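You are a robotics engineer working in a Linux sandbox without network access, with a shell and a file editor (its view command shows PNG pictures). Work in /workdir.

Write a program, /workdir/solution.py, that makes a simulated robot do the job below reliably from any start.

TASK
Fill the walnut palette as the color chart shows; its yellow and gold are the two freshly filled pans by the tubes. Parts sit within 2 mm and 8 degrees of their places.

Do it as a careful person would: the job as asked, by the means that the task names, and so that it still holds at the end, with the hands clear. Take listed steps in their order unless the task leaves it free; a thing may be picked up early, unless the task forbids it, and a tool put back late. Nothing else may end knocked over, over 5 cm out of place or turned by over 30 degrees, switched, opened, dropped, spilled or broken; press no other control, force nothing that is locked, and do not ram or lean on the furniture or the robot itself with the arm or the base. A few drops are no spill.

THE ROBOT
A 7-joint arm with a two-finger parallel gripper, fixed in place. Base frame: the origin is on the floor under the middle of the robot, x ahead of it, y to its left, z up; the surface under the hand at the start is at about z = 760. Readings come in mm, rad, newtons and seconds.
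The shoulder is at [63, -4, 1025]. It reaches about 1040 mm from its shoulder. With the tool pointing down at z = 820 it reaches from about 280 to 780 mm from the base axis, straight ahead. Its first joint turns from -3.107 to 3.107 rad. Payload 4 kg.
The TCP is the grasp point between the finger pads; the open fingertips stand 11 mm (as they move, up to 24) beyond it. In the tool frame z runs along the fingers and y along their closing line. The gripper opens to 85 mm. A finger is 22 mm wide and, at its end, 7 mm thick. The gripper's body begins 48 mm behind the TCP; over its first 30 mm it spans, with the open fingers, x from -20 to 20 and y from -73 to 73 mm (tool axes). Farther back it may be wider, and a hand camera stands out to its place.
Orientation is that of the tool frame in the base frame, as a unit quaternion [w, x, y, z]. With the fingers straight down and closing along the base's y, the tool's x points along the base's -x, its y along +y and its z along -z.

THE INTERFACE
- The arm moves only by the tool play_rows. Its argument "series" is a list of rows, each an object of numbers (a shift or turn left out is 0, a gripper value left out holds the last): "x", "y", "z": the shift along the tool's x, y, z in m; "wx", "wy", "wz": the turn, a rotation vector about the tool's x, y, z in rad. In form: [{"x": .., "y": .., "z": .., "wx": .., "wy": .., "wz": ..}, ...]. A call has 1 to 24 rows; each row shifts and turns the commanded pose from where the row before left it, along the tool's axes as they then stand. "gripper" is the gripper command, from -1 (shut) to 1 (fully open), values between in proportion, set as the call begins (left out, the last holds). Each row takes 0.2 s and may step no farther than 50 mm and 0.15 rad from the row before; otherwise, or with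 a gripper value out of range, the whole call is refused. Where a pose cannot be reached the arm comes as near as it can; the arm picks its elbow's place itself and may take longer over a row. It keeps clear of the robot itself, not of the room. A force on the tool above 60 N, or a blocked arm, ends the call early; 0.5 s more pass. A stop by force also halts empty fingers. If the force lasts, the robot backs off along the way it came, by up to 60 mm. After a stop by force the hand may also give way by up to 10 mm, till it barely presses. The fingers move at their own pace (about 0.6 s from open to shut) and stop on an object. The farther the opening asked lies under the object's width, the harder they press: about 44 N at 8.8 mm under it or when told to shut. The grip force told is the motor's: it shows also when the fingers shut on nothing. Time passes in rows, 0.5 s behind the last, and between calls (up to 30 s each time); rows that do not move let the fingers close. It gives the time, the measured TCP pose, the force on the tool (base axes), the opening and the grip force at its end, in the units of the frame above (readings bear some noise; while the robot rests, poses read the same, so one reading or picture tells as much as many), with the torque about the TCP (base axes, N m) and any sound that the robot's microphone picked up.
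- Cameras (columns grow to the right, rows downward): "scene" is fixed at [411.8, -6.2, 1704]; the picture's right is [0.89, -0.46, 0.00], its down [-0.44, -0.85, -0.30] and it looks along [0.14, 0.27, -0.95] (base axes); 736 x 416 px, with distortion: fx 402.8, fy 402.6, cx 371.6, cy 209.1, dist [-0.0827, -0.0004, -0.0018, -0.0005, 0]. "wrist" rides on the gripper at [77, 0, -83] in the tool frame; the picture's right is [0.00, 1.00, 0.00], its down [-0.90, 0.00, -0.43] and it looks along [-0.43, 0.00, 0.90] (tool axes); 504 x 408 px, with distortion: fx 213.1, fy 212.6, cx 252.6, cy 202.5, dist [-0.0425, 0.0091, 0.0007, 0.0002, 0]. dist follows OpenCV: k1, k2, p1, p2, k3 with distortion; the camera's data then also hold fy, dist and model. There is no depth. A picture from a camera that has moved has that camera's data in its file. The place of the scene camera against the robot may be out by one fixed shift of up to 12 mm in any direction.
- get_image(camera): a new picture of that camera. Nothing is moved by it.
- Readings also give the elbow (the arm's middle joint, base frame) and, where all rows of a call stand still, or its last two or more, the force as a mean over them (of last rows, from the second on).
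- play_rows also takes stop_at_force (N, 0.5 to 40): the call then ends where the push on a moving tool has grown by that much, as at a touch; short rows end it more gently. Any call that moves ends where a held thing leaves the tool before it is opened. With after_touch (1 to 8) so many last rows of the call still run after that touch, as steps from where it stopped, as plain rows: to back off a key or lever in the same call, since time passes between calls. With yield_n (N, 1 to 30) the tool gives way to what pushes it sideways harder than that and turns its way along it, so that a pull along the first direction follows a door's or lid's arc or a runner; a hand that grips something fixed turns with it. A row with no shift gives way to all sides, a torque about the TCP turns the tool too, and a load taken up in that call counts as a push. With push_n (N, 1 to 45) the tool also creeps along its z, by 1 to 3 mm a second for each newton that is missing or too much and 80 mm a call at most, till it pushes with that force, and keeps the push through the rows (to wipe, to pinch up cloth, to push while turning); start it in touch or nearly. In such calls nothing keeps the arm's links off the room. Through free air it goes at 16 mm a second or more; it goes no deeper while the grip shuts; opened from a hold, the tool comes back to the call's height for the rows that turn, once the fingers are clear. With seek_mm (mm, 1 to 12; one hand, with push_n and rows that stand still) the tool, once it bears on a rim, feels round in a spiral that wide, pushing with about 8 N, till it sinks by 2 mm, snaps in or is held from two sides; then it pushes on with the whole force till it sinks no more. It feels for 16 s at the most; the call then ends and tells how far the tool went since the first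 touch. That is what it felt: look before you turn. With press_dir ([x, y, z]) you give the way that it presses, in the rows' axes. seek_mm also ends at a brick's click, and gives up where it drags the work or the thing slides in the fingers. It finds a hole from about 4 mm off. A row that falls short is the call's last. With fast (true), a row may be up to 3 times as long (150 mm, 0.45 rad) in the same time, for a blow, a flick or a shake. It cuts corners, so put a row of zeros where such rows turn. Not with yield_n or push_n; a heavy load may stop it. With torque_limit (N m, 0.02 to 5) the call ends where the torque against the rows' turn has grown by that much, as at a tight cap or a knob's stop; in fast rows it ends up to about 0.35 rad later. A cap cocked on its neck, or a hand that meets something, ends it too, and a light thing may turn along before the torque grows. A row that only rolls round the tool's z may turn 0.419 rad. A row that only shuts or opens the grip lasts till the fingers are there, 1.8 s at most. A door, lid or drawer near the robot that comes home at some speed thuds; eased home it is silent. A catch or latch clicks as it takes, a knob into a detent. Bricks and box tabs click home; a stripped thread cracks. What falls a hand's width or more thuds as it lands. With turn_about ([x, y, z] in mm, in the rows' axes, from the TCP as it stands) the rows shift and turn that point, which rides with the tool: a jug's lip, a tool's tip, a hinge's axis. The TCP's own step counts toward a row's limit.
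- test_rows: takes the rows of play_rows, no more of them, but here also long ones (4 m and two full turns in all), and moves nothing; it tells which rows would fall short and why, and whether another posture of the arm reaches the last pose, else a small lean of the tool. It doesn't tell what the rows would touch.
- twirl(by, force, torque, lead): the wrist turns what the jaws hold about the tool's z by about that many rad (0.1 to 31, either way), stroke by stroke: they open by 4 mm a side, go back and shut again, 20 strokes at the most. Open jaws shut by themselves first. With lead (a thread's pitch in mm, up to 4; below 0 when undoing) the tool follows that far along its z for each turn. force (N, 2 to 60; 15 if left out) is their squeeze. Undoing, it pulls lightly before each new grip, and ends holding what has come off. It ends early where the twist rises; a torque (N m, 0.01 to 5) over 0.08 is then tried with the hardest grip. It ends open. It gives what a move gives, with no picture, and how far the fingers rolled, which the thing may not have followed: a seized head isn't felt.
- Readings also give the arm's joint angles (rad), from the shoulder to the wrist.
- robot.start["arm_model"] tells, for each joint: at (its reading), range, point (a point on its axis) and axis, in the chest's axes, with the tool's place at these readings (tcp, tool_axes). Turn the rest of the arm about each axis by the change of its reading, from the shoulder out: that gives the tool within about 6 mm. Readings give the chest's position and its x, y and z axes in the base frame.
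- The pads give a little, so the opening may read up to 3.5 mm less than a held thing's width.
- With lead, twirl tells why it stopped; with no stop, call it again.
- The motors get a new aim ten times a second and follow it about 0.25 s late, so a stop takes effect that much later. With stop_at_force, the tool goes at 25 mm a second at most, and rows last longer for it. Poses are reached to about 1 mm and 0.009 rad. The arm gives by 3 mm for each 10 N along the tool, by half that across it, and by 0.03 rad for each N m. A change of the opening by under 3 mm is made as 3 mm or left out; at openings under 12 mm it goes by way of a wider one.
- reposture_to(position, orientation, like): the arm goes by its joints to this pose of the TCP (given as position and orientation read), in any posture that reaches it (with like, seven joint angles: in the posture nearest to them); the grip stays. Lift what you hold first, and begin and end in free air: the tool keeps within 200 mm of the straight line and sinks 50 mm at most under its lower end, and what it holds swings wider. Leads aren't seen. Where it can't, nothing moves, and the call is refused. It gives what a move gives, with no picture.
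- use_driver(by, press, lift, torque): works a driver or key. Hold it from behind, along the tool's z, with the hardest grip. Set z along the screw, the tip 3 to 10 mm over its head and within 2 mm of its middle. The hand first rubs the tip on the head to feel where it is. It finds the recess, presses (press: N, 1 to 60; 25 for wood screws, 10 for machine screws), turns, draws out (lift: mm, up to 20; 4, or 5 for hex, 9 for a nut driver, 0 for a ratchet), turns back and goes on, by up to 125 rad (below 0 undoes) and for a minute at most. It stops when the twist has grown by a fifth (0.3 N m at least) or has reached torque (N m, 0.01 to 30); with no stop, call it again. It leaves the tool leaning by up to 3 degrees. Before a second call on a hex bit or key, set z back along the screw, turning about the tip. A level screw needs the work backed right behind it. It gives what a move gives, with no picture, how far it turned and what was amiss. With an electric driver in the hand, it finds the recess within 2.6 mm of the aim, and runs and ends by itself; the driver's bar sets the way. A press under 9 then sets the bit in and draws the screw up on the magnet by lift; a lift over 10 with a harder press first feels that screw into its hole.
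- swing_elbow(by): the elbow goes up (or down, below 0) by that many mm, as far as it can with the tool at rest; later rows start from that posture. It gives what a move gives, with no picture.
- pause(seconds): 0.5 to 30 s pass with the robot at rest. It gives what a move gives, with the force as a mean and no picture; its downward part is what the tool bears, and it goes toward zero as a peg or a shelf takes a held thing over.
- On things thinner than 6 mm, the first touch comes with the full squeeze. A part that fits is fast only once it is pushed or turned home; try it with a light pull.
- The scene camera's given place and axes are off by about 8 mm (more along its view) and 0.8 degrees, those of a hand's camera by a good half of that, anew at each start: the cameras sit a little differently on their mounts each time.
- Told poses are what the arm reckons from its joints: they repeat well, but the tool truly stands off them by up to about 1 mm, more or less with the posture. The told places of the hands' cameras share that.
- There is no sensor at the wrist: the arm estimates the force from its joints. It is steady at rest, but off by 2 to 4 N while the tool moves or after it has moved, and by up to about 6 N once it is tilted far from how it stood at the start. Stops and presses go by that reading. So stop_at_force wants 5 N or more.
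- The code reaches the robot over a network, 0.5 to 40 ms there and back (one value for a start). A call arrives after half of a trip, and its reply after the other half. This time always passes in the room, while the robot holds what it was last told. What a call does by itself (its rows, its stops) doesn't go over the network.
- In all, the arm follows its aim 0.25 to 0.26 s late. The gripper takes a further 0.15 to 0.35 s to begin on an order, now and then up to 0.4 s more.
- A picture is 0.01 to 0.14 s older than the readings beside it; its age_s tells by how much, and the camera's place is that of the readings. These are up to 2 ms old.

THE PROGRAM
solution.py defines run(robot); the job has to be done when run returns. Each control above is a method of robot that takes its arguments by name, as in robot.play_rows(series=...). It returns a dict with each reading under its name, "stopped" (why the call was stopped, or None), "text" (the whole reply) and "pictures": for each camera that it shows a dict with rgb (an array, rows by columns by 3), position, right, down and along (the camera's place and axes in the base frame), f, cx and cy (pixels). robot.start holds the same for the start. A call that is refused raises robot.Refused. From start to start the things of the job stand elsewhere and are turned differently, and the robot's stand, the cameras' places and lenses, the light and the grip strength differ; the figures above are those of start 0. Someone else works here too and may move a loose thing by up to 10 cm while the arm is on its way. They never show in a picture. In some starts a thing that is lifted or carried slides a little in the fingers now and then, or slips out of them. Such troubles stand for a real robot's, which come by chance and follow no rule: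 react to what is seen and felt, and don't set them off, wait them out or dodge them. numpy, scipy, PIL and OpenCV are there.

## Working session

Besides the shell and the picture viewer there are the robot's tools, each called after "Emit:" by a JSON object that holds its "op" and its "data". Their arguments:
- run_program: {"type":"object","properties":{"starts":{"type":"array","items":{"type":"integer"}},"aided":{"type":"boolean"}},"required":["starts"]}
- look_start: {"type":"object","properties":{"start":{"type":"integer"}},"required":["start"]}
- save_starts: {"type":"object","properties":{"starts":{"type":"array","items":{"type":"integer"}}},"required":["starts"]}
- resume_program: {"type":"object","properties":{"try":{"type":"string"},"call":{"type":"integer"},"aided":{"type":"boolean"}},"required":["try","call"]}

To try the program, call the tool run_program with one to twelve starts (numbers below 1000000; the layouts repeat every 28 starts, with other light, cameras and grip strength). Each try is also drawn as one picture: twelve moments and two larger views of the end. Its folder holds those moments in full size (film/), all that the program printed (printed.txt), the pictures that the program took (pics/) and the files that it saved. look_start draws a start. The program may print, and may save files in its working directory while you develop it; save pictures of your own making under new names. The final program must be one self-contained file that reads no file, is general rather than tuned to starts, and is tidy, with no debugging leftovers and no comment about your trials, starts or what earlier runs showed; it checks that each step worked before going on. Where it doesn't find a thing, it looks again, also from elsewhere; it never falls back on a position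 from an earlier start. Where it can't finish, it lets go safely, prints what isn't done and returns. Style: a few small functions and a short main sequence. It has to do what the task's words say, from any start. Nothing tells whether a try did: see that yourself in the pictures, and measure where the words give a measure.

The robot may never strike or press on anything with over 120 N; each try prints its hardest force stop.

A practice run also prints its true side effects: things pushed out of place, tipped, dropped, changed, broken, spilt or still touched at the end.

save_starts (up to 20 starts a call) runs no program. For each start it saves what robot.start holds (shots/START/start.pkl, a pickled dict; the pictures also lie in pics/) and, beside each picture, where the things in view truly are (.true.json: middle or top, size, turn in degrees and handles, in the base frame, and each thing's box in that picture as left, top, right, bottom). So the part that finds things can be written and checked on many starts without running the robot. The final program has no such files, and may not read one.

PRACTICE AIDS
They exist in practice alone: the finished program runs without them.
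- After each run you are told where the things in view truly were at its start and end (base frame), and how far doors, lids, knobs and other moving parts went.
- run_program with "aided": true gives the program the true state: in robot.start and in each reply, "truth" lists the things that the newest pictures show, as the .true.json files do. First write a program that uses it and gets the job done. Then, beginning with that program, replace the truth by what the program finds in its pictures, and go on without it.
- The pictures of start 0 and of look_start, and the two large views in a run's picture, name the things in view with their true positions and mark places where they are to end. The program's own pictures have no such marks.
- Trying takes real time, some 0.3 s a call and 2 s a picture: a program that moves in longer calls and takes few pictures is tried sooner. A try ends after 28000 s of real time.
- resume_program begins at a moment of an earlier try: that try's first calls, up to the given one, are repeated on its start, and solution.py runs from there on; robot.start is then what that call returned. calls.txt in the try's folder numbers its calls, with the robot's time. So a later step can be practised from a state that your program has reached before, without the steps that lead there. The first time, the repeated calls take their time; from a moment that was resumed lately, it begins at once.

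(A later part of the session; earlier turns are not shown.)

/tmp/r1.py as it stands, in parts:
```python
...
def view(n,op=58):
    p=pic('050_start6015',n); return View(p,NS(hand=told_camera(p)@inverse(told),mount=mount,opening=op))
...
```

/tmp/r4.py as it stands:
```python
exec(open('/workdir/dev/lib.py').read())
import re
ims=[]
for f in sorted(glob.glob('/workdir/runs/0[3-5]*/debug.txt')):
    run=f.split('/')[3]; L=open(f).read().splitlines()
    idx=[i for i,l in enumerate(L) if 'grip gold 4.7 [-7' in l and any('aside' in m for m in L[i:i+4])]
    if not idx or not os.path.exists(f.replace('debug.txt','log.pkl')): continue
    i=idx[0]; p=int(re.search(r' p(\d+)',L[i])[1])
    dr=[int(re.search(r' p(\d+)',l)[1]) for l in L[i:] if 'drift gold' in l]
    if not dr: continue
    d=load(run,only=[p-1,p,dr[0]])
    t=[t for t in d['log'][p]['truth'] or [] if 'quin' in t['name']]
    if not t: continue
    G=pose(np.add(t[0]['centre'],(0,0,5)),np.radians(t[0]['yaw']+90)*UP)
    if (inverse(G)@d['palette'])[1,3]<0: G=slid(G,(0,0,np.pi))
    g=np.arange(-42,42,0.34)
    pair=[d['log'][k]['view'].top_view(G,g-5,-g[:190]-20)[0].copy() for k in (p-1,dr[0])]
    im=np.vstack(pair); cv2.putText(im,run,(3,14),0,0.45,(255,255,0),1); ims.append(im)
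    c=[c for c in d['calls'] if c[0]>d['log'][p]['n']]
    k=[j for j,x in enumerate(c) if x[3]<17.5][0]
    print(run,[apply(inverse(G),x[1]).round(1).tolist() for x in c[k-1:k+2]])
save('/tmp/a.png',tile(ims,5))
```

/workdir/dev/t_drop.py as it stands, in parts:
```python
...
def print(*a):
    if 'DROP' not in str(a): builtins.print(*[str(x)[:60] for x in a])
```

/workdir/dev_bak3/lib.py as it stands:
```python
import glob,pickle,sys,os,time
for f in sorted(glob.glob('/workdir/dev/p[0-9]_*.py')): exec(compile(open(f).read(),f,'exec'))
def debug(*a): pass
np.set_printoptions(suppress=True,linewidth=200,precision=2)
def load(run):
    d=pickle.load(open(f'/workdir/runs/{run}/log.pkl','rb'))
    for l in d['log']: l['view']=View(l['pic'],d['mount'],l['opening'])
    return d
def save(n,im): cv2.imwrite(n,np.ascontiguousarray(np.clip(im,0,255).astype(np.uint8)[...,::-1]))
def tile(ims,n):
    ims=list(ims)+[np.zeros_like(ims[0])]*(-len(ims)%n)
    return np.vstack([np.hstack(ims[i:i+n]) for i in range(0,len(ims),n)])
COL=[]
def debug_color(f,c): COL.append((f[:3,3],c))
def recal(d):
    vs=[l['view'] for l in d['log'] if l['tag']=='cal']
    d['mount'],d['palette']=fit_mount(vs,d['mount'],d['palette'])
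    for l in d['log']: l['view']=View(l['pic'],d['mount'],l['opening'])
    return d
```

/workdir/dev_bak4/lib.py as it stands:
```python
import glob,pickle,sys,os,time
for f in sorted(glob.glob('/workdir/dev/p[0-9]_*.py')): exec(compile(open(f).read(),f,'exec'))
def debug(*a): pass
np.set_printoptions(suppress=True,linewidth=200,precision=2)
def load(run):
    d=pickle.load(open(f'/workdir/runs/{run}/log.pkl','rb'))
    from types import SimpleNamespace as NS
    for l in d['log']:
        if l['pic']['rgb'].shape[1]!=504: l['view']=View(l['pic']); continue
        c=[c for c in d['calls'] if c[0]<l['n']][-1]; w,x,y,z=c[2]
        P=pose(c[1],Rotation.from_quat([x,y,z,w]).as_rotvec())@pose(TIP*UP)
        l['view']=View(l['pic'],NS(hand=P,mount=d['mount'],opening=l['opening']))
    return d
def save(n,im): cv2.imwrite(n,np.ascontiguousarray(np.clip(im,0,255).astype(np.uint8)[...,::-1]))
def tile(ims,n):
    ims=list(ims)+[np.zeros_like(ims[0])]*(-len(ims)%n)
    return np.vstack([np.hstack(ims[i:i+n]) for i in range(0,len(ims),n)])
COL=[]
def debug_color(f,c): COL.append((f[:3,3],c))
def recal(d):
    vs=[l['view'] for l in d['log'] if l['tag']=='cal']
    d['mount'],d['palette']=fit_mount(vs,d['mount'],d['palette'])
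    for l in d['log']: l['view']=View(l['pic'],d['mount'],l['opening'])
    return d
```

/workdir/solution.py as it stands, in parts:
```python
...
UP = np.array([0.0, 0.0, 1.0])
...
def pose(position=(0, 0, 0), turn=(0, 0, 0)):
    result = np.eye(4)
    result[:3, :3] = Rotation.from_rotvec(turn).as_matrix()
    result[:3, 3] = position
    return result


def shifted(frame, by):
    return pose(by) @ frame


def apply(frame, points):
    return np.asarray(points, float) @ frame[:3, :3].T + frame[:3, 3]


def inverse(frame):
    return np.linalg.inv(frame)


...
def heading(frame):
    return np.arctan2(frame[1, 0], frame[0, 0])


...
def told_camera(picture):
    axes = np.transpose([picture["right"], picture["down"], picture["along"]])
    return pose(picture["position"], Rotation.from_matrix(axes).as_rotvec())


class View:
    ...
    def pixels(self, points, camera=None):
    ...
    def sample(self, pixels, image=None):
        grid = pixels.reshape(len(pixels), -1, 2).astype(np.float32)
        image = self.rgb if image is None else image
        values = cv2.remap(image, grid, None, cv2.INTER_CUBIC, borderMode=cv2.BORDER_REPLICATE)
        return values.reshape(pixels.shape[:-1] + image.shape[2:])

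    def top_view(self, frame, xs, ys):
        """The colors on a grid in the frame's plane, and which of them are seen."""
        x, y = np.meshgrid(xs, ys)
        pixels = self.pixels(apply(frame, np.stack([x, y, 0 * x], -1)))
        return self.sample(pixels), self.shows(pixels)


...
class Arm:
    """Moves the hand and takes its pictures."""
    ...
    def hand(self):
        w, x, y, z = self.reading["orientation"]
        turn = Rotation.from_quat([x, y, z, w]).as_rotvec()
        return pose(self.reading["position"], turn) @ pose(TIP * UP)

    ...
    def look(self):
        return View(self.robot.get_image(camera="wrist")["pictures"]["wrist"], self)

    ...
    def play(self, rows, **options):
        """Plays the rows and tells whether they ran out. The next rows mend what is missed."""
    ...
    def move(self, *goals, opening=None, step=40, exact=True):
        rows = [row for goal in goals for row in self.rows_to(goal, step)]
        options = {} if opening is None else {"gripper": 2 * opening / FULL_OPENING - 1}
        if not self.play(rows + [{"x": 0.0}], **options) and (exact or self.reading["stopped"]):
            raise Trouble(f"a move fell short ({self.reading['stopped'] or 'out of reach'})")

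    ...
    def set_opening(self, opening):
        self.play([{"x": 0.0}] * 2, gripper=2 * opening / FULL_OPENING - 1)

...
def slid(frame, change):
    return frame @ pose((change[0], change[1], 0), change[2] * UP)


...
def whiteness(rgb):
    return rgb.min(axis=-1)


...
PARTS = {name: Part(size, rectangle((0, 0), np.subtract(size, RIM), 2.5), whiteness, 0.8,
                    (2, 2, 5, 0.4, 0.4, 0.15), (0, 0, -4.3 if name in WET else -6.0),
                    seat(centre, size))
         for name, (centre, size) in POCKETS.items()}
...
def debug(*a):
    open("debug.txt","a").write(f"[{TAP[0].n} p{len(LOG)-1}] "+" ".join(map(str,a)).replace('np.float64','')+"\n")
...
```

Emit:
{"op": "run_program", "data": {"starts": [7002,7006,7012,7014,7015,7018,7023,7027]}}

```text
start 7002: the program ran to its end; ended at 104 s after 62 calls; force stops 0; side effects: none; picture: runs/060_start7002/film.png
truly, at the start (base frame, mm): arylide yellow deep half pan middle [486.0, 370.0, 765.0], turned 159.0 degrees; quinacridone gold half pan middle [592.0, 324.0, 765.0], turned 57.0 degrees; scarlet half pan middle [686.0, 107.0, 768.0], turned -58.0 degrees; rose half pan middle [364.0, 284.0, 771.0], turned 145.0 degrees; violet half pan middle [733.0, 6.0, 771.0], turned 170.0 degrees; cobalt half pan middle [528.0, -42.0, 771.0], turned 145.0 degrees; olive half pan middle [366.0, 366.0, 771.0], turned 54.0 degrees; slate half pan middle [306.0, 182.0, 771.0], turned -172.0 degrees; lemon whole pan middle [692.0, -50.0, 771.0], turned 90.0 degrees; orange whole pan middle [398.0, 335.0, 771.0], turned 42.0 degrees; crimson whole pan middle [611.0, 31.0, 771.0], turned 48.0 degrees; prussian whole pan middle [310.0, 357.0, 770.0], turned 32.0 degrees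; turquoise whole pan middle [564.0, -71.0, 771.0], turned 107.0 degrees; emerald whole pan middle [306.0, 243.0, 771.0], turned 51.0 degrees; chestnut whole pan middle [430.0, 303.0, 771.0], turned 36.0 degrees; black whole pan middle [643.0, 0.0, 771.0], turned 54.0 degrees
truly, at the end (base frame, mm): arylide yellow deep half pan middle [486.0, 370.0, 765.0], turned 159.0 degrees; scarlet half pan middle [686.0, 108.0, 768.0], turned -58.0 degrees; rose half pan middle [364.0, 284.0, 771.0], turned 145.0 degrees; violet half pan middle [733.0, 6.0, 771.0], turned 170.0 degrees; cobalt half pan middle [528.0, -42.0, 771.0], turned 145.0 degrees; olive half pan middle [366.0, 366.0, 771.0], turned 54.0 degrees; slate half pan middle [306.0, 182.0, 771.0], turned -172.0 degrees; lemon whole pan middle [692.0, -50.0, 771.0], turned 90.0 degrees; orange whole pan middle [398.0, 335.0, 771.0], turned 42.0 degrees; crimson whole pan middle [611.0, 31.0, 771.0], turned 48.0 degrees; prussian whole pan middle [310.0, 357.0, 770.0], turned 32.0 degrees; turquoise whole pan middle [564.0, -71.0, 771.0], turned 107.0 degrees; emerald whole pan middle [306.0, 243.0, 771.0], turned 51.0 degrees; chestnut whole pan middle [430.0, 303.0, 771.0], turned 36.0 degrees; black whole pan middle [643.0, 0.0, 771.0], turned 54.0 degrees; buff half pan middle [396.0, 255.0, 771.0], turned 144.0 degrees
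4.7 [ 2.5 -0.  -0. ] [ 7.5  2.3 -4.1] 16.4 ['0deg 0mm', '0deg 0mm'] ['63deg 11mm', '0deg 0mm']
The palette is filled.

start 7006: the program ran to its end; ended at 105 s after 62 calls; force stops 0; side effects: none; picture: runs/060_start7006/film.png
truly, at the start (base frame, mm): arylide yellow deep half pan middle [596.0, 66.0, 765.0], turned -36.0 degrees; quinacridone gold half pan middle [598.0, 10.0, 765.0], turned 12.0 degrees; scarlet half pan middle [462.0, -222.0, 771.0], turned -170.0 degrees; rose half pan middle [429.0, 164.0, 771.0], turned 80.0 degrees; violet half pan middle [468.0, -300.0, 771.0], turned -2.0 degrees; cobalt half pan middle [338.0, -210.0, 771.0], turned -2.0 degrees; olive half pan middle [483.0, 236.0, 769.0], turned 143.0 degrees; slate half pan middle [338.0, 110.0, 771.0], turned 2.0 degrees; lemon whole pan middle [379.0, -307.0, 771.0], turned -138.0 degrees; orange whole pan middle [511.0, 174.0, 769.0], turned 24.0 degrees; crimson whole pan middle [404.0, -210.0, 771.0], turned 3.0 degrees; prussian whole pan middle [436.0, 239.0, 769.0], turned 38.0 degrees; turquoise whole pan middle [345.0, -244.0, 771.0], turned 18.0 degrees; emerald whole pan middle [300.0, 159.0, 771.0], turned 96.0 degrees; chestnut whole pan middle [468.0, 110.0, 771.0], turned -9.0 degrees; black whole pan middle [404.0, -255.0, 771.0], turned 9.0 degrees
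truly, at the end (base frame, mm): arylide yellow deep half pan middle [596.0, 66.0, 765.0], turned -36.0 degrees; quinacridone gold half pan middle [390.0, 170.0, 771.0], turned -1.0 degrees; rose half pan middle [429.0, 164.0, 771.0], turned 80.0 degrees; olive half pan middle [483.0, 236.0, 769.0], turned 144.0 degrees; slate half pan middle [338.0, 110.0, 771.0], turned 2.0 degrees; orange whole pan middle [511.0, 174.0, 769.0], turned 24.0 degrees; prussian whole pan middle [436.0, 239.0, 769.0], turned 38.0 degrees; emerald whole pan middle [300.0, 159.0, 771.0], turned 96.0 degrees; chestnut whole pan middle [468.0, 110.0, 771.0], turned -9.0 degrees; buff half pan middle [419.0, 127.0, 771.0], turned 97.0 degrees; pocket brush middle [323.0, -25.0, 777.0], turned 0.0 degrees; quinacridone burnt orange half pan middle [614.0, 25.0, 765.0], turned -55.0 degrees; quinacridone red half pan middle [616.0, -1.0, 765.0], turned -98.0 degrees; arylide yellow deep tube middle [674.0, 63.0, 768.0], turned -105.0 degrees; quinacridone burnt orange tube middle [667.0, 22.0, 768.0], turned -97.0 degrees; naphthol red half pan middle [608.0, -20.0, 765.0], turned -92.0 degrees
4.7 [ 2.5 -0.  -0. ] [ 6.8  2.1 -4.6] 16.4 ['0deg 0mm', '0deg 0mm'] ['3deg 0mm', '0deg 0mm']
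The palette is filled.

start 7012: the program ran to its end; ended at 107 s after 61 calls; force stops 0; side effects: none; picture: runs/060_start7012/film.png
truly, at the start (base frame, mm): arylide yellow deep half pan middle [564.0, 417.0, 765.0], turned -128.0 degrees; quinacridone gold half pan middle [628.0, 430.0, 765.0], turned 57.0 degrees; scarlet half pan middle [692.0, 182.0, 771.0], turned 46.0 degrees; rose half pan middle [388.0, 395.0, 771.0], turned 42.0 degrees; violet half pan middle [755.0, 119.0, 771.0], turned 43.0 degrees; cobalt half pan middle [584.0, 35.0, 770.0], turned -174.0 degrees; olive half pan middle [402.0, 496.0, 771.0], turned 3.0 degrees; slate half pan middle [349.0, 303.0, 771.0], turned -21.0 degrees; lemon whole pan middle [736.0, 64.0, 771.0], turned -74.0 degrees; orange whole pan middle [433.0, 441.0, 771.0], turned 42.0 degrees; crimson whole pan middle [646.0, 137.0, 771.0], turned 48.0 degrees; prussian whole pan middle [322.0, 429.0, 771.0], turned -6.0 degrees; turquoise whole pan middle [631.0, 59.0, 771.0], turned 37.0 degrees; emerald whole pan middle [342.0, 349.0, 771.0], turned 51.0 degrees; chestnut whole pan middle [465.0, 409.0, 771.0], turned 36.0 degrees; black whole pan middle [678.0, 105.0, 771.0], turned 54.0 degrees
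truly, at the end (base frame, mm): arylide yellow deep half pan middle [564.0, 417.0, 765.0], turned -128.0 degrees; quinacridone gold half pan middle [410.0, 350.0, 771.0], turned 44.0 degrees; scarlet half pan middle [692.0, 182.0, 771.0], turned 46.0 degrees; rose half pan middle [388.0, 395.0, 771.0], turned 42.0 degrees; violet half pan middle [755.0, 119.0, 771.0], turned 43.0 degrees; cobalt half pan middle [584.0, 35.0, 770.0], turned -174.0 degrees; olive half pan middle [402.0, 496.0, 771.0], turned 3.0 degrees; slate half pan middle [349.0, 303.0, 771.0], turned -21.0 degrees; lemon whole pan middle [736.0, 64.0, 771.0], turned -75.0 degrees; orange whole pan middle [433.0, 441.0, 771.0], turned 42.0 degrees; crimson whole pan middle [646.0, 137.0, 771.0], turned 48.0 degrees; turquoise whole pan middle [631.0, 59.0, 771.0], turned 37.0 degrees; emerald whole pan middle [342.0, 349.0, 771.0], turned 51.0 degrees; chestnut whole pan middle [465.0, 409.0, 771.0], turned 36.0 degrees; black whole pan middle [678.0, 105.0, 771.0], turned 54.0 degrees; buff half pan middle [429.0, 380.0, 771.0], turned 175.0 degrees
4.7 [ 2.5 -0.  -0. ] [ 7.3  2.5 -4.4] 16.5 ['0deg 0mm', '0deg 0mm'] ['-18deg 4mm', '0deg 0mm']
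The palette is filled.

start 7014: the program ran to its end; ended at 107 s after 62 calls; force stops 0; side effects: none; picture: runs/060_start7014/film.png
truly, at the start (base frame, mm): arylide yellow deep half pan middle [415.0, 596.0, 765.0], turned 27.0 degrees; quinacridone gold half pan middle [522.0, 536.0, 765.0], turned 57.0 degrees; scarlet half pan middle [585.0, 288.0, 771.0], turned 46.0 degrees; rose half pan middle [282.0, 501.0, 771.0], turned 42.0 degrees; violet half pan middle [669.0, 260.0, 768.0], turned 141.0 degrees; cobalt half pan middle [494.0, 197.0, 771.0], turned 43.0 degrees; olive half pan middle [296.0, 578.0, 771.0], turned 54.0 degrees; slate half pan middle [254.0, 422.0, 771.0], turned -42.0 degrees; lemon whole pan middle [628.0, 190.0, 771.0], turned -16.0 degrees; orange whole pan middle [372.0, 564.0, 769.0], turned -93.0 degrees; crimson whole pan middle [540.0, 243.0, 771.0], turned 48.0 degrees; prussian whole pan middle [198.0, 536.0, 769.0], turned -151.0 degrees; turquoise whole pan middle [486.0, 141.0, 771.0], turned -84.0 degrees; emerald whole pan middle [206.0, 461.0, 771.0], turned -4.0 degrees; chestnut whole pan middle [382.0, 516.0, 771.0], turned -130.0 degrees; black whole pan middle [572.0, 211.0, 771.0], turned 54.0 degrees
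truly, at the end (base frame, mm): arylide yellow deep half pan middle [415.0, 596.0, 765.0], turned 27.0 degrees; quinacridone gold half pan middle [328.0, 520.0, 771.0], turned 44.0 degrees; scarlet half pan middle [585.0, 289.0, 771.0], turned 46.0 degrees; rose half pan middle [282.0, 501.0, 771.0], turned 42.0 degrees; violet half pan middle [669.0, 261.0, 768.0], turned 142.0 degrees; cobalt half pan middle [494.0, 197.0, 771.0], turned 43.0 degrees; olive half pan middle [296.0, 578.0, 771.0], turned 54.0 degrees; slate half pan middle [254.0, 422.0, 771.0], turned -42.0 degrees; lemon whole pan middle [628.0, 190.0, 771.0], turned -16.0 degrees; orange whole pan middle [372.0, 564.0, 769.0], turned -93.0 degrees; crimson whole pan middle [540.0, 243.0, 771.0], turned 48.0 degrees; prussian whole pan middle [198.0, 535.0, 768.0], turned -149.0 degrees; turquoise whole pan middle [486.0, 141.0, 771.0], turned -84.0 degrees; emerald whole pan middle [206.0, 461.0, 771.0], turned -4.0 degrees; chestnut whole pan middle [382.0, 516.0, 771.0], turned -130.0 degrees; black whole pan middle [572.0, 211.0, 771.0], turned 54.0 degrees
4.7 [ 2.5  0.  -0. ] [ 6.9  2.4 -5. ] 16.0 ['0deg 0mm', '-3deg 0mm'] ['0deg 0mm', '-3deg 0mm']
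The palette is filled.

start 7015: the program ran to its end; ended at 105 s after 62 calls; force stops 0; side effects: none; picture: runs/060_start7015/film.png
truly, at the start (base frame, mm): arylide yellow deep half pan middle [564.0, -39.0, 765.0], turned -144.0 degrees; quinacridone gold half pan middle [598.0, -90.0, 765.0], turned 12.0 degrees; scarlet half pan middle [468.0, -310.0, 771.0], turned 1.0 degrees; rose half pan middle [404.0, 55.0, 771.0], turned -3.0 degrees; violet half pan middle [455.0, -434.0, 769.0], turned -85.0 degrees; cobalt half pan middle [349.0, -275.0, 771.0], turned -170.0 degrees; olive half pan middle [497.0, 118.0, 771.0], turned -108.0 degrees; slate half pan middle [338.0, 10.0, 771.0], turned 2.0 degrees; lemon whole pan middle [368.0, -437.0, 769.0], turned 22.0 degrees; orange whole pan middle [468.0, 55.0, 771.0], turned -3.0 degrees; crimson whole pan middle [384.0, -316.0, 771.0], turned -23.0 degrees; prussian whole pan middle [406.0, 125.0, 771.0], turned 66.0 degrees; turquoise whole pan middle [302.0, -398.0, 771.0], turned -56.0 degrees; emerald whole pan middle [308.0, 74.0, 771.0], turned -4.0 degrees; chestnut whole pan middle [506.0, 11.0, 770.0], turned 161.0 degrees; black whole pan middle [404.0, -355.0, 771.0], turned 9.0 degrees
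truly, at the end (base frame, mm): arylide yellow deep half pan middle [564.0, -39.0, 765.0], turned -144.0 degrees; quinacridone gold half pan middle [455.0, 7.0, 771.0], turned -1.0 degrees; scarlet half pan middle [468.0, -310.0, 771.0], turned 1.0 degrees; rose half pan middle [404.0, 55.0, 771.0], turned -3.0 degrees; violet half pan middle [455.0, -434.0, 769.0], turned -85.0 degrees; cobalt half pan middle [349.0, -275.0, 771.0], turned -170.0 degrees; olive half pan middle [497.0, 118.0, 771.0], turned -108.0 degrees; slate half pan middle [338.0, 10.0, 771.0], turned 2.0 degrees; lemon whole pan middle [368.0, -437.0, 769.0], turned 22.0 degrees; orange whole pan middle [468.0, 55.0, 771.0], turned -3.0 degrees; crimson whole pan middle [384.0, -316.0, 771.0], turned -23.0 degrees; prussian whole pan middle [406.0, 125.0, 771.0], turned 66.0 degrees; turquoise whole pan middle [302.0, -398.0, 771.0], turned -56.0 degrees; emerald whole pan middle [308.0, 74.0, 771.0], turned -4.0 degrees; chestnut whole pan middle [506.0, 11.0, 770.0], turned 161.0 degrees; black whole pan middle [404.0, -355.0, 771.0], turned 9.0 degrees
4.7 [ 2.5 -0.  -0. ] [ 7.   2.3 -3.3] 16.3 ['0deg 0mm', '0deg 0mm'] ['6deg 1mm', '0deg 0mm']
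The palette is filled.

start 7018: the program ran to its end; ended at 107 s after 62 calls; force stops 0; side effects: none; picture: runs/060_start7018/film.png
truly, at the start (base frame, mm): arylide yellow deep half pan middle [552.0, -59.0, 765.0], turned 128.0 degrees; quinacridone gold half pan middle [598.0, -140.0, 765.0], turned 12.0 degrees; scarlet half pan middle [495.0, -369.0, 771.0], turned 128.0 degrees; rose half pan middle [384.0, -5.0, 771.0], turned -50.0 degrees; violet half pan middle [470.0, -465.0, 771.0], turned 98.0 degrees; cobalt half pan middle [281.0, -378.0, 768.0], turned -70.0 degrees; olive half pan middle [495.0, 53.0, 771.0], turned -80.0 degrees; slate half pan middle [285.0, -28.0, 769.0], turned -179.0 degrees; lemon whole pan middle [376.0, -447.0, 771.0], turned -108.0 degrees; orange whole pan middle [468.0, 5.0, 771.0], turned -3.0 degrees; crimson whole pan middle [419.0, -364.0, 771.0], turned -101.0 degrees; prussian whole pan middle [442.0, 90.0, 769.0], turned -31.0 degrees; turquoise whole pan middle [338.0, -405.0, 771.0], turned -8.0 degrees; emerald whole pan middle [338.0, 5.0, 771.0], turned 6.0 degrees; chestnut whole pan middle [468.0, -40.0, 771.0], turned -9.0 degrees; black whole pan middle [404.0, -405.0, 771.0], turned 9.0 degrees
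truly, at the end (base frame, mm): arylide yellow deep half pan middle [552.0, -59.0, 765.0], turned 128.0 degrees; quinacridone gold half pan middle [426.0, 23.0, 771.0], turned 1.0 degrees; scarlet half pan middle [495.0, -369.0, 771.0], turned 128.0 degrees; rose half pan middle [384.0, -5.0, 771.0], turned -50.0 degrees; violet half pan middle [470.0, -465.0, 771.0], turned 98.0 degrees; cobalt half pan middle [281.0, -378.0, 768.0], turned -70.0 degrees; olive half pan middle [495.0, 53.0, 771.0], turned -80.0 degrees; slate half pan middle [285.0, -28.0, 769.0], turned -180.0 degrees; lemon whole pan middle [376.0, -447.0, 771.0], turned -108.0 degrees; orange whole pan middle [468.0, 5.0, 771.0], turned -3.0 degrees; crimson whole pan middle [419.0, -364.0, 771.0], turned -101.0 degrees; prussian whole pan middle [442.0, 90.0, 769.0], turned -31.0 degrees; turquoise whole pan middle [338.0, -405.0, 771.0], turned -8.0 degrees; emerald whole pan middle [338.0, 5.0, 771.0], turned 6.0 degrees; chestnut whole pan middle [468.0, -40.0, 771.0], turned -9.0 degrees; black whole pan middle [404.0, -405.0, 771.0], turned 9.0 degrees
4.7 [ 2.5 -0.  -0. ] [ 6.5  3.5 -3.7] 16.3 ['0deg 0mm', '0deg 0mm'] ['-18deg 5mm', '0deg 0mm']
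The palette is filled.

start 7023: the program ran to its end; ended at 110 s after 64 calls; force stops 0; side effects: none; picture: runs/060_start7023/film.png
truly, at the start (base frame, mm): arylide yellow deep half pan middle [518.0, 342.0, 765.0], turned -8.0 degrees; quinacridone gold half pan middle [522.0, 394.0, 765.0], turned 57.0 degrees; scarlet half pan middle [609.0, 161.0, 771.0], turned 0.0 degrees; rose half pan middle [282.0, 360.0, 771.0], turned 42.0 degrees; violet half pan middle [649.0, 83.0, 771.0], turned 43.0 degrees; cobalt half pan middle [471.0, 78.0, 771.0], turned -123.0 degrees; olive half pan middle [316.0, 468.0, 770.0], turned -72.0 degrees; slate half pan middle [233.0, 234.0, 768.0], turned -76.0 degrees; lemon whole pan middle [614.0, 21.0, 771.0], turned 81.0 degrees; orange whole pan middle [310.0, 402.0, 771.0], turned 151.0 degrees; crimson whole pan middle [540.0, 102.0, 771.0], turned 48.0 degrees; prussian whole pan middle [250.0, 392.0, 771.0], turned 38.0 degrees; turquoise whole pan middle [541.0, 19.0, 771.0], turned -94.0 degrees; emerald whole pan middle [194.0, 308.0, 771.0], turned -58.0 degrees; chestnut whole pan middle [359.0, 373.0, 771.0], turned 36.0 degrees; black whole pan middle [572.0, 70.0, 771.0], turned 54.0 degrees
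truly, at the end (base frame, mm): arylide yellow deep half pan middle [518.0, 342.0, 765.0], turned -8.0 degrees; quinacridone gold half pan middle [576.0, 143.0, 771.0], turned 46.0 degrees; scarlet half pan middle [609.0, 161.0, 771.0], turned 0.0 degrees; rose half pan middle [282.0, 360.0, 771.0], turned 42.0 degrees; violet half pan middle [649.0, 83.0, 771.0], turned 43.0 degrees; cobalt half pan middle [471.0, 78.0, 771.0], turned -123.0 degrees; olive half pan middle [316.0, 468.0, 770.0], turned -72.0 degrees; slate half pan middle [233.0, 234.0, 768.0], turned -76.0 degrees; lemon whole pan middle [614.0, 21.0, 771.0], turned 81.0 degrees; orange whole pan middle [310.0, 402.0, 771.0], turned 151.0 degrees; crimson whole pan middle [540.0, 102.0, 771.0], turned 48.0 degrees; prussian whole pan middle [250.0, 392.0, 771.0], turned 38.0 degrees; turquoise whole pan middle [514.0, 53.0, 771.0], turned -98.0 degrees; emerald whole pan middle [194.0, 308.0, 771.0], turned -58.0 degrees; chestnut whole pan middle [359.0, 373.0, 771.0], turned 36.0 degrees; black whole pan middle [572.0, 70.0, 771.0], turned 54.0 degrees
4.7 [ 2.5 -0.  -0. ] [ 7.3  2.5 -3.9] 16.4 ['0deg 0mm', '-3deg 0mm'] ['0deg 0mm', '-3deg 0mm']
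The palette is filled.

start 7027: the program ran to its end; ended at 106 s after 61 calls; force stops 0; side effects: none; picture: runs/060_start7027/film.png
truly, at the start (base frame, mm): arylide yellow deep half pan middle [451.0, 391.0, 765.0], turned -137.0 degrees; quinacridone gold half pan middle [451.0, 465.0, 765.0], turned 57.0 degrees; scarlet half pan middle [515.0, 218.0, 771.0], turned 46.0 degrees; rose half pan middle [241.0, 453.0, 771.0], turned -95.0 degrees; violet half pan middle [578.0, 154.0, 771.0], turned 43.0 degrees; cobalt half pan middle [429.0, 148.0, 771.0], turned -11.0 degrees; olive half pan middle [225.0, 508.0, 771.0], turned 54.0 degrees; slate half pan middle [147.0, 321.0, 768.0], turned -68.0 degrees; lemon whole pan middle [554.0, 117.0, 771.0], turned -111.0 degrees; orange whole pan middle [274.0, 511.0, 769.0], turned 138.0 degrees; crimson whole pan middle [470.0, 173.0, 771.0], turned 48.0 degrees; prussian whole pan middle [196.0, 487.0, 771.0], turned 123.0 degrees; turquoise whole pan middle [429.0, 58.0, 771.0], turned 79.0 degrees; emerald whole pan middle [176.0, 405.0, 771.0], turned 56.0 degrees; chestnut whole pan middle [301.0, 450.0, 771.0], turned -142.0 degrees; black whole pan middle [501.0, 141.0, 771.0], turned 54.0 degrees
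truly, at the end (base frame, mm): arylide yellow deep half pan middle [451.0, 391.0, 765.0], turned -137.0 degrees; quinacridone gold half pan middle [210.0, 444.0, 771.0], turned 45.0 degrees; scarlet half pan middle [515.0, 218.0, 771.0], turned 46.0 degrees; rose half pan middle [241.0, 453.0, 771.0], turned -95.0 degrees; violet half pan middle [578.0, 154.0, 771.0], turned 43.0 degrees; cobalt half pan middle [429.0, 148.0, 771.0], turned -11.0 degrees; olive half pan middle [225.0, 508.0, 771.0], turned 54.0 degrees; slate half pan middle [147.0, 321.0, 768.0], turned -68.0 degrees; lemon whole pan middle [554.0, 117.0, 771.0], turned -111.0 degrees; orange whole pan middle [274.0, 511.0, 769.0], turned 138.0 degrees; crimson whole pan middle [470.0, 173.0, 771.0], turned 48.0 degrees; prussian whole pan middle [196.0, 487.0, 771.0], turned 123.0 degrees; turquoise whole pan middle [429.0, 58.0, 771.0], turned 79.0 degrees; emerald whole pan middle [176.0, 405.0, 771.0], turned 56.0 degrees; chestnut whole pan middle [301.0, 450.0, 771.0], turned -142.0 degrees; black whole pan middle [501.0, 141.0, 771.0], turned 54.0 degrees
4.7 [ 2.5 -0.  -0. ] [ 7.4  2.5 -3.4] 16.0 ['0deg 0mm', '0deg 0mm'] ['0deg 1mm', '0deg 0mm']
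The palette is filled.
```

```bash
cd /workdir; cat > /tmp/pairs.py <<'E'
import glob,sys,cv2,numpy as np
ims=[]
for f in sorted(glob.glob(f'/workdir/runs/{sys.argv[1]}_start*/pair.png')):
    im=cv2.imread(f); cv2.putText(im,f.split('/')[3],(3,14),0,0.45,(0,255,255),1); ims.append(im)
n=4 if len(ims)<=8 else 6
ims+=[0*ims[0]]*(-len(ims)%n)
cv2.imwrite('/tmp/a.png',np.vstack([np.hstack(ims[i:i+n]) for i in range(0,len(ims),n)]))
E
python3 /tmp/pairs.py 060; tail -n 6 runs/060_start7002/debug.txt; cat runs/060_start7002/calls.txt | tail -32 | cut -c1-220
```

```text
[42 p17] measure gold [592.3 324.1 769.2] 1.1 0.98 2
[42 p17] grip gold 4.7 [-7.   0.  -4.3] False 20 0
[48 p17] held [ 7.5  2.3 -4.1] 16.4
[48 p17] aside [-1.9 -2.3  0. ]
[52 p18] spare 27.181395 -228.0 -53.0
[55 p18] down [321.8 290.9 772.1] [ 0.8  0.6 -0.1  2.   0.1  0.5 -0.2]
31 60.0 s play_rows
32 60.0 s get_image
33 62.1 s play_rows
34 62.1 s get_image
35 64.4 s play_rows
36 64.4 s get_image
37 66.9 s play_rows
38 66.9 s get_image
39 71.5 s play_rows
40 71.5 s get_image
41 72.9 s play_rows
42 72.9 s get_image
43 76.7 s play_rows
44 78.0 s play_rows
45 79.1 s play_rows
46 80.8 s play_rows
47 82.1 s play_rows
48 83.4 s play_rows
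49 84.9 s play_rows
50 86.5 s play_rows
51 90.0 s play_rows
52 90.0 s get_image
53 91.9 s play_rows
54 94.0 s play_rows
55 94.8 s play_rows
56 96.1 s play_rows
57 97.0 s play_rows
58 98.5 s play_rows
59 101.6 s play_rows
60 101.6 s get_image
61 103.3 s play_rows
62 104.4 s play_rows
```

View /tmp/a.png

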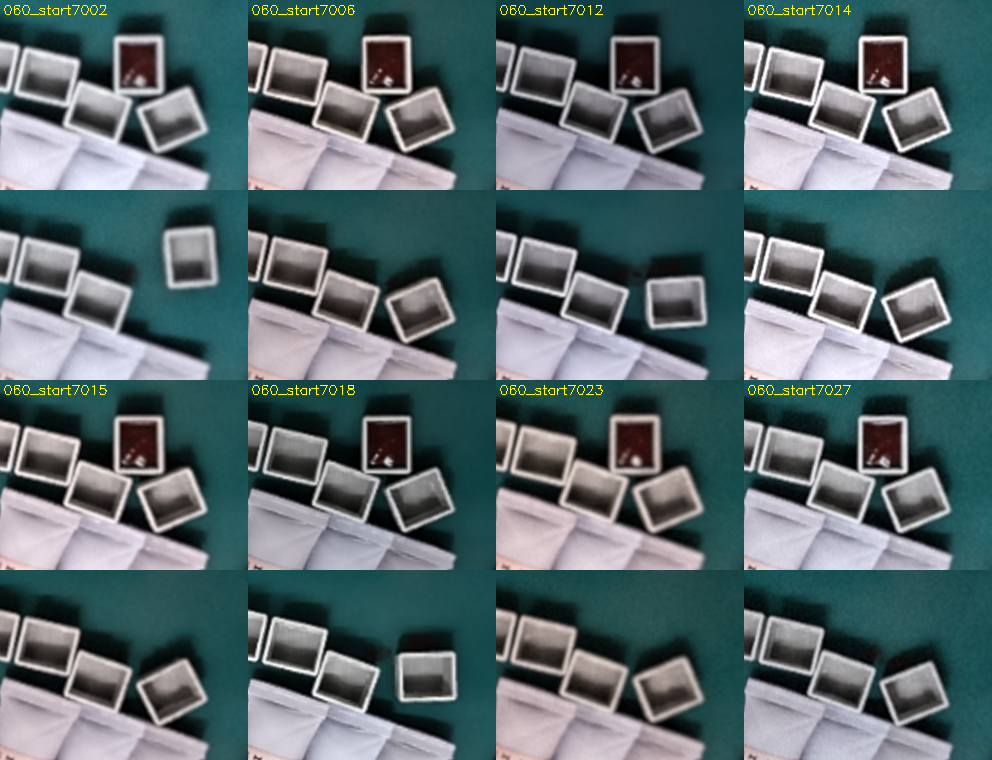

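```bash
cd /workdir; cat > dev/t_peek2.py <<'E'


def find(view, f, reach=6, turn=60):
    white = whiteness(view.rgb); o = PARTS['gold'].outline
    for g, angles in ((np.arange(-reach, reach + .1, 0.75), np.arange(-turn, turn + 1, 4)), (np.arange(-0.8, 0.81, 0.1), np.arange(-3, 3.1, 0.5))):
        best = (-1e9,)
        xy = np.stack([*np.meshgrid(g, g), np.zeros((len(g), len(g)))], -1).reshape(-1, 1, 3)
        for a in angles:
            r = pose(turn=np.radians(a) * UP)
            pix = [view.pixels(apply(f, xy + apply(r, o.points + k * o.normals))) for k in (0, 1.8, -1.8)]
            rim, outer, inner = (view.sample(p, white) for p in pix)
            s = (rim - 0.5 * outer - 0.2 * inner).mean(axis=1)
            if s.max() > best[0]: best = (s.max(), a, xy[s.argmax(), 0])
        f = slid(f, (best[2][0], best[2][1], np.radians(best[1])))
    return f
def run(robot):
    arm = Arm.__new__(Arm); arm.robot, arm.reading = robot, robot.start; arm.aim = arm.hand
    arm.mount = np.eye(4)
    arm.mount = inverse(arm.hand) @ told_camera(robot.get_image(camera='wrist')['pictures']['wrist'])
    home = arm.hand; back = -home[:3, 0] * (1, 1, 0); side = -home[:3, 1] * (1, 1, 0)
    G = pose(home[:3, 3] - 7 * back + 4.3 * UP, (np.arctan2(back[1], back[0]) - np.pi / 2) * UP)
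    side = G[:3, 0]
    v = arm.look()
    F = [find(v, slid(G, (x, y, np.radians(t))), 8, 8) for x, y, t in ((11.3, -19, 111.4), (-13.8, -16, 70.5))]
    def at(b, u, s=0): return shifted(home, b * back + u * UP + s * side)
    ims = []
    def check(tag):
        v = arm.look(); out = []
        for f in F:
            d = inverse(f) @ find(v, f); out.append(f'{np.degrees(heading(d)):.0f}deg {np.linalg.norm(d[:2, 3]):.1f}mm')
        print(tag, ((arm.hand[:3, 3] - home[:3, 3]) @ G[:3, :3]).round(1), round(arm.opening, 1), *out)
        g = np.arange(-32, 32, 0.2); im = np.clip(v.top_view(G, g, -g - 8)[0], 0, 255).astype(np.uint8)[..., ::-1].copy()
        cv2.putText(im, tag, (3, 14), 0, 0.5, (0, 255, 255), 1); ims.append(im)
    check('start')
    plan(arm, at, check)
    ims += [0 * ims[0]] * (-len(ims) % 4)
    cv2.imwrite('steps.png', np.vstack([np.hstack(ims[i:i + 4]) for i in range(0, len(ims), 4)]))
E
cat > /tmp/mk.sh <<'E'
cd /workdir/dev; cat p[0-9]_*.py t_peek2.py /tmp/plan.py > ../solution.py; echo "def debug(*a): pass" >> ../solution.py
E
cat > /tmp/plan.py <<'E'
def plan(arm, at, check):
    arm.move(at(0, 0, 2.5), step=1); check('nudge')
    arm.set_opening(6); check('shut')
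    arm.play([{"x": 0.0}] * 3); check('wait')
    arm.move(shifted(arm.hand, (at(3, 0.5, 0.5) - at(0, 0))[:3, 3]), step=1); check('aside')
    arm.move(shifted(arm.hand, 15 * UP), step=12); check('up')
E
sh /tmp/mk.sh
```

```text
(no output)
```

Emit:
{"op": "resume_program", "data": {"try": "060_start7002", "call": 46}}

```text
start 7002: the program ran to its end; ended at 88 s after 13 calls; force stops 0; side effects: pan gold is still touched; picture: runs/061_start7002/film.png
truly, at the start (base frame, mm): arylide yellow deep half pan middle [486.0, 370.0, 765.0], turned 159.0 degrees; quinacridone gold half pan middle [592.0, 324.0, 765.0], turned 57.0 degrees; scarlet half pan middle [686.0, 107.0, 768.0], turned -58.0 degrees; rose half pan middle [364.0, 284.0, 771.0], turned 145.0 degrees; violet half pan middle [733.0, 6.0, 771.0], turned 170.0 degrees; cobalt half pan middle [528.0, -42.0, 771.0], turned 145.0 degrees; olive half pan middle [366.0, 366.0, 771.0], turned 54.0 degrees; slate half pan middle [306.0, 182.0, 771.0], turned -172.0 degrees; lemon whole pan middle [692.0, -50.0, 771.0], turned 90.0 degrees; orange whole pan middle [398.0, 335.0, 771.0], turned 42.0 degrees; crimson whole pan middle [611.0, 31.0, 771.0], turned 48.0 degrees; prussian whole pan middle [310.0, 357.0, 770.0], turned 32.0 degrees; turquoise whole pan middle [564.0, -71.0, 771.0], turned 107.0 degrees; emerald whole pan middle [306.0, 243.0, 771.0], turned 51.0 degrees; chestnut whole pan middle [430.0, 303.0, 771.0], turned 36.0 degrees; black whole pan middle [643.0, 0.0, 771.0], turned 54.0 degrees
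truly, at the end (base frame, mm): arylide yellow deep half pan middle [486.0, 370.0, 765.0], turned 159.0 degrees; quinacridone gold half pan middle [589.0, 322.0, 781.0], turned 56.0 degrees; scarlet half pan middle [686.0, 107.0, 768.0], turned -58.0 degrees; rose half pan middle [364.0, 284.0, 771.0], turned 145.0 degrees; violet half pan middle [733.0, 6.0, 771.0], turned 170.0 degrees; cobalt half pan middle [528.0, -42.0, 771.0], turned 145.0 degrees; olive half pan middle [366.0, 366.0, 771.0], turned 54.0 degrees; slate half pan middle [306.0, 182.0, 771.0], turned -172.0 degrees; lemon whole pan middle [692.0, -50.0, 771.0], turned 90.0 degrees; orange whole pan middle [398.0, 335.0, 771.0], turned 42.0 degrees; crimson whole pan middle [611.0, 31.0, 771.0], turned 48.0 degrees; prussian whole pan middle [310.0, 357.0, 770.0], turned 32.0 degrees; turquoise whole pan middle [564.0, -71.0, 771.0], turned 107.0 degrees; emerald whole pan middle [306.0, 243.0, 771.0], turned 51.0 degrees; chestnut whole pan middle [430.0, 303.0, 771.0], turned 36.0 degrees; black whole pan middle [643.0, 0.0, 771.0], turned 54.0 degrees
start [0. 0. 0.] 23.2 -0deg 0.1mm 0deg 0.0mm
nudge [2.8 0.2 0.4] 23.2 0deg 0.4mm 0deg 0.3mm
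shut [2.6 0.1 0.6] 16.0 -0deg 0.5mm -0deg 0.3mm
wait [2.7 0.1 0.6] 16.0 0deg 0.5mm 0deg 0.4mm
aside [2.8 3.6 0.9] 16.0 -0deg 0.2mm 0deg 0.3mm
up [ 2.9  3.4 16.3] 16.0 0deg 0.4mm -0deg 0.4mm
```

View /workdir/runs/061_start7002/steps.png

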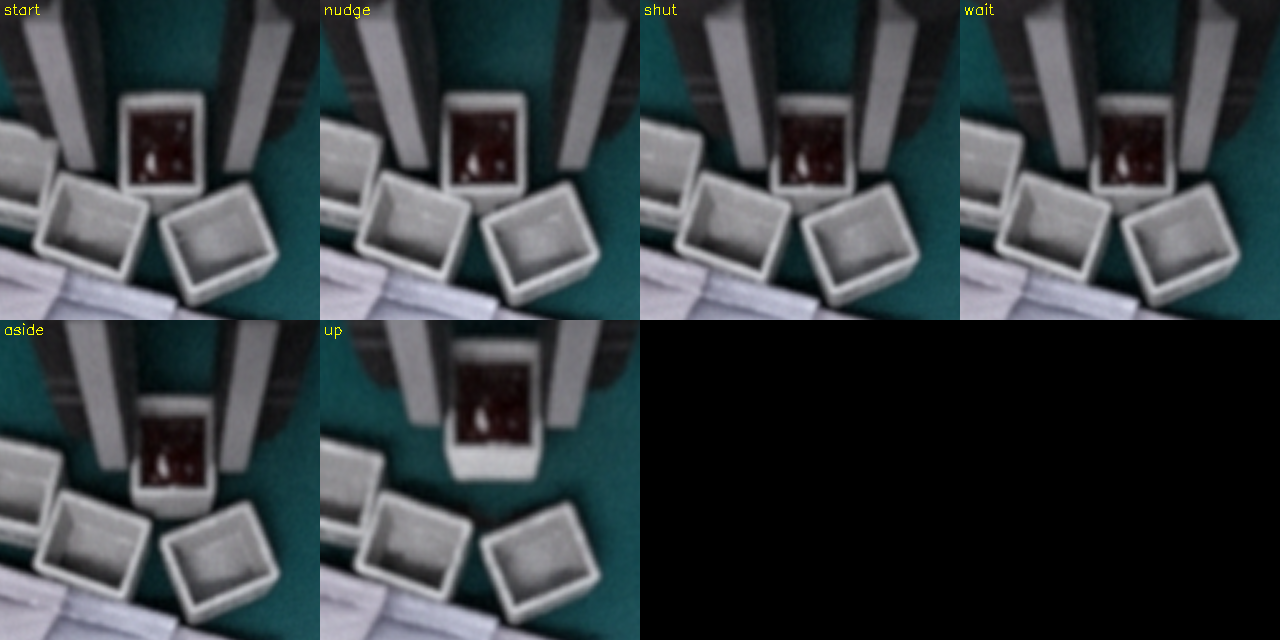

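```bash
cd /workdir; ls runs/060_start7002 runs/060_start7002/film runs/060_start7002/pics | head -70
```

```text
runs/060_start7002:
calls.txt
debug.txt
film
film.png
pair.png
pics
printed.txt
solution.py

runs/060_start7002/film:
00_0s.png
01_15s.png
02_20s.png
03_32s.png
04_39s.png
05_53s.png
06_60s.png
07_73s.png
08_78s.png
09_90s.png
10_96s.png
11_104s.png

runs/060_start7002/pics:
000_scene.json
000_scene.png
000_wrist.json
000_wrist.png
004_wrist.json
004_wrist.png
007_wrist.json
007_wrist.png
009_wrist.json
009_wrist.png
012_wrist.json
012_wrist.png
014_wrist.json
014_wrist.png
017_wrist.json
017_wrist.png
026_wrist.json
026_wrist.png
028_wrist.json
028_wrist.png
031_wrist.json
031_wrist.png
033_wrist.json
033_wrist.png
036_wrist.json
036_wrist.png
038_wrist.json
038_wrist.png
041_wrist.json
041_wrist.png
043_wrist.json
043_wrist.png
045_wrist.json
045_wrist.png
048_wrist.json
048_wrist.png
050_wrist.json
050_wrist.png
053_wrist.json
053_wrist.png
066_wrist.json
066_wrist.png
076_wrist.json
076_wrist.png
```

```bash
cd /workdir; cat > /tmp/plan.py <<'E'
def plan(arm, at, check):
    print(arm.reading['position'], arm.reading['wrist_force'], arm.reading['gripper_force'])
    arm.move(shifted(arm.hand, (at(3, 0.5, 0.5) - at(0, 0))[:3, 3]), step=1); check('aside')
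    arm.move(shifted(arm.hand, 15 * UP), step=12); check('up')
E
sh /tmp/mk.sh
```

```text
(no output)
```

Emit:
{"op": "resume_program", "data": {"try": "060_start7002", "call": 48}}

```text
start 7002: the program ran to its end; ended at 87 s after 7 calls; force stops 0; side effects: pan gold is still touched; picture: runs/062_start7002/film.png
truly, at the start (base frame, mm): arylide yellow deep half pan middle [486.0, 370.0, 765.0], turned 159.0 degrees; quinacridone gold half pan middle [592.0, 324.0, 765.0], turned 57.0 degrees; scarlet half pan middle [686.0, 107.0, 768.0], turned -58.0 degrees; rose half pan middle [364.0, 284.0, 771.0], turned 145.0 degrees; violet half pan middle [733.0, 6.0, 771.0], turned 170.0 degrees; cobalt half pan middle [528.0, -42.0, 771.0], turned 145.0 degrees; olive half pan middle [366.0, 366.0, 771.0], turned 54.0 degrees; slate half pan middle [306.0, 182.0, 771.0], turned -172.0 degrees; lemon whole pan middle [692.0, -50.0, 771.0], turned 90.0 degrees; orange whole pan middle [398.0, 335.0, 771.0], turned 42.0 degrees; crimson whole pan middle [611.0, 31.0, 771.0], turned 48.0 degrees; prussian whole pan middle [310.0, 357.0, 770.0], turned 32.0 degrees; turquoise whole pan middle [564.0, -71.0, 771.0], turned 107.0 degrees; emerald whole pan middle [306.0, 243.0, 771.0], turned 51.0 degrees; chestnut whole pan middle [430.0, 303.0, 771.0], turned 36.0 degrees; black whole pan middle [643.0, 0.0, 771.0], turned 54.0 degrees
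truly, at the end (base frame, mm): arylide yellow deep half pan middle [486.0, 370.0, 765.0], turned 159.0 degrees; quinacridone gold half pan middle [589.0, 323.0, 780.0], turned 57.0 degrees; scarlet half pan middle [686.0, 107.0, 768.0], turned -58.0 degrees; rose half pan middle [364.0, 284.0, 771.0], turned 145.0 degrees; violet half pan middle [733.0, 6.0, 771.0], turned 170.0 degrees; cobalt half pan middle [528.0, -42.0, 771.0], turned 145.0 degrees; olive half pan middle [366.0, 366.0, 771.0], turned 54.0 degrees; slate half pan middle [306.0, 182.0, 771.0], turned -172.0 degrees; lemon whole pan middle [692.0, -50.0, 771.0], turned 90.0 degrees; orange whole pan middle [398.0, 335.0, 771.0], turned 42.0 degrees; crimson whole pan middle [611.0, 31.0, 771.0], turned 48.0 degrees; prussian whole pan middle [310.0, 357.0, 770.0], turned 32.0 degrees; turquoise whole pan middle [564.0, -71.0, 771.0], turned 107.0 degrees; emerald whole pan middle [306.0, 243.0, 771.0], turned 51.0 degrees; chestnut whole pan middle [430.0, 303.0, 771.0], turned 36.0 degrees; black whole pan middle [643.0, 0.0, 771.0], turned 54.0 degrees
start [0. 0. 0.] 16.4 0deg 0.0mm -0deg 0.1mm
[586.5, 319.1, 789.8] [0.3, -1.3, 0.0] 24.1
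aside [0.6 3.2 0. ] 16.4 -35deg 5.2mm -0deg 0.2mm
up [ 0.8  3.2 15.3] 16.4 -63deg 8.7mm 0deg 0.9mm
```

View /workdir/runs/062_start7002/steps.png

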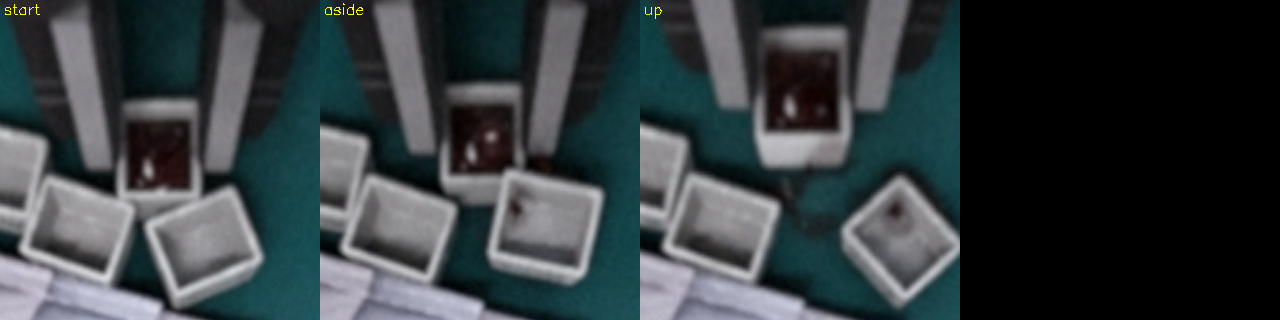

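```bash
cd /workdir; python3 /tmp/r4.py >/dev/null; python3 - <<'E'
import cv2
im=cv2.imread('/workdir/runs/062_start7002/steps.png')[:, :960]
cv2.imwrite('/tmp/b.png',cv2.resize(im,None,fx=1.6,fy=1.6,interpolation=cv2.INTER_CUBIC))
E
```

```text
(no output)
```

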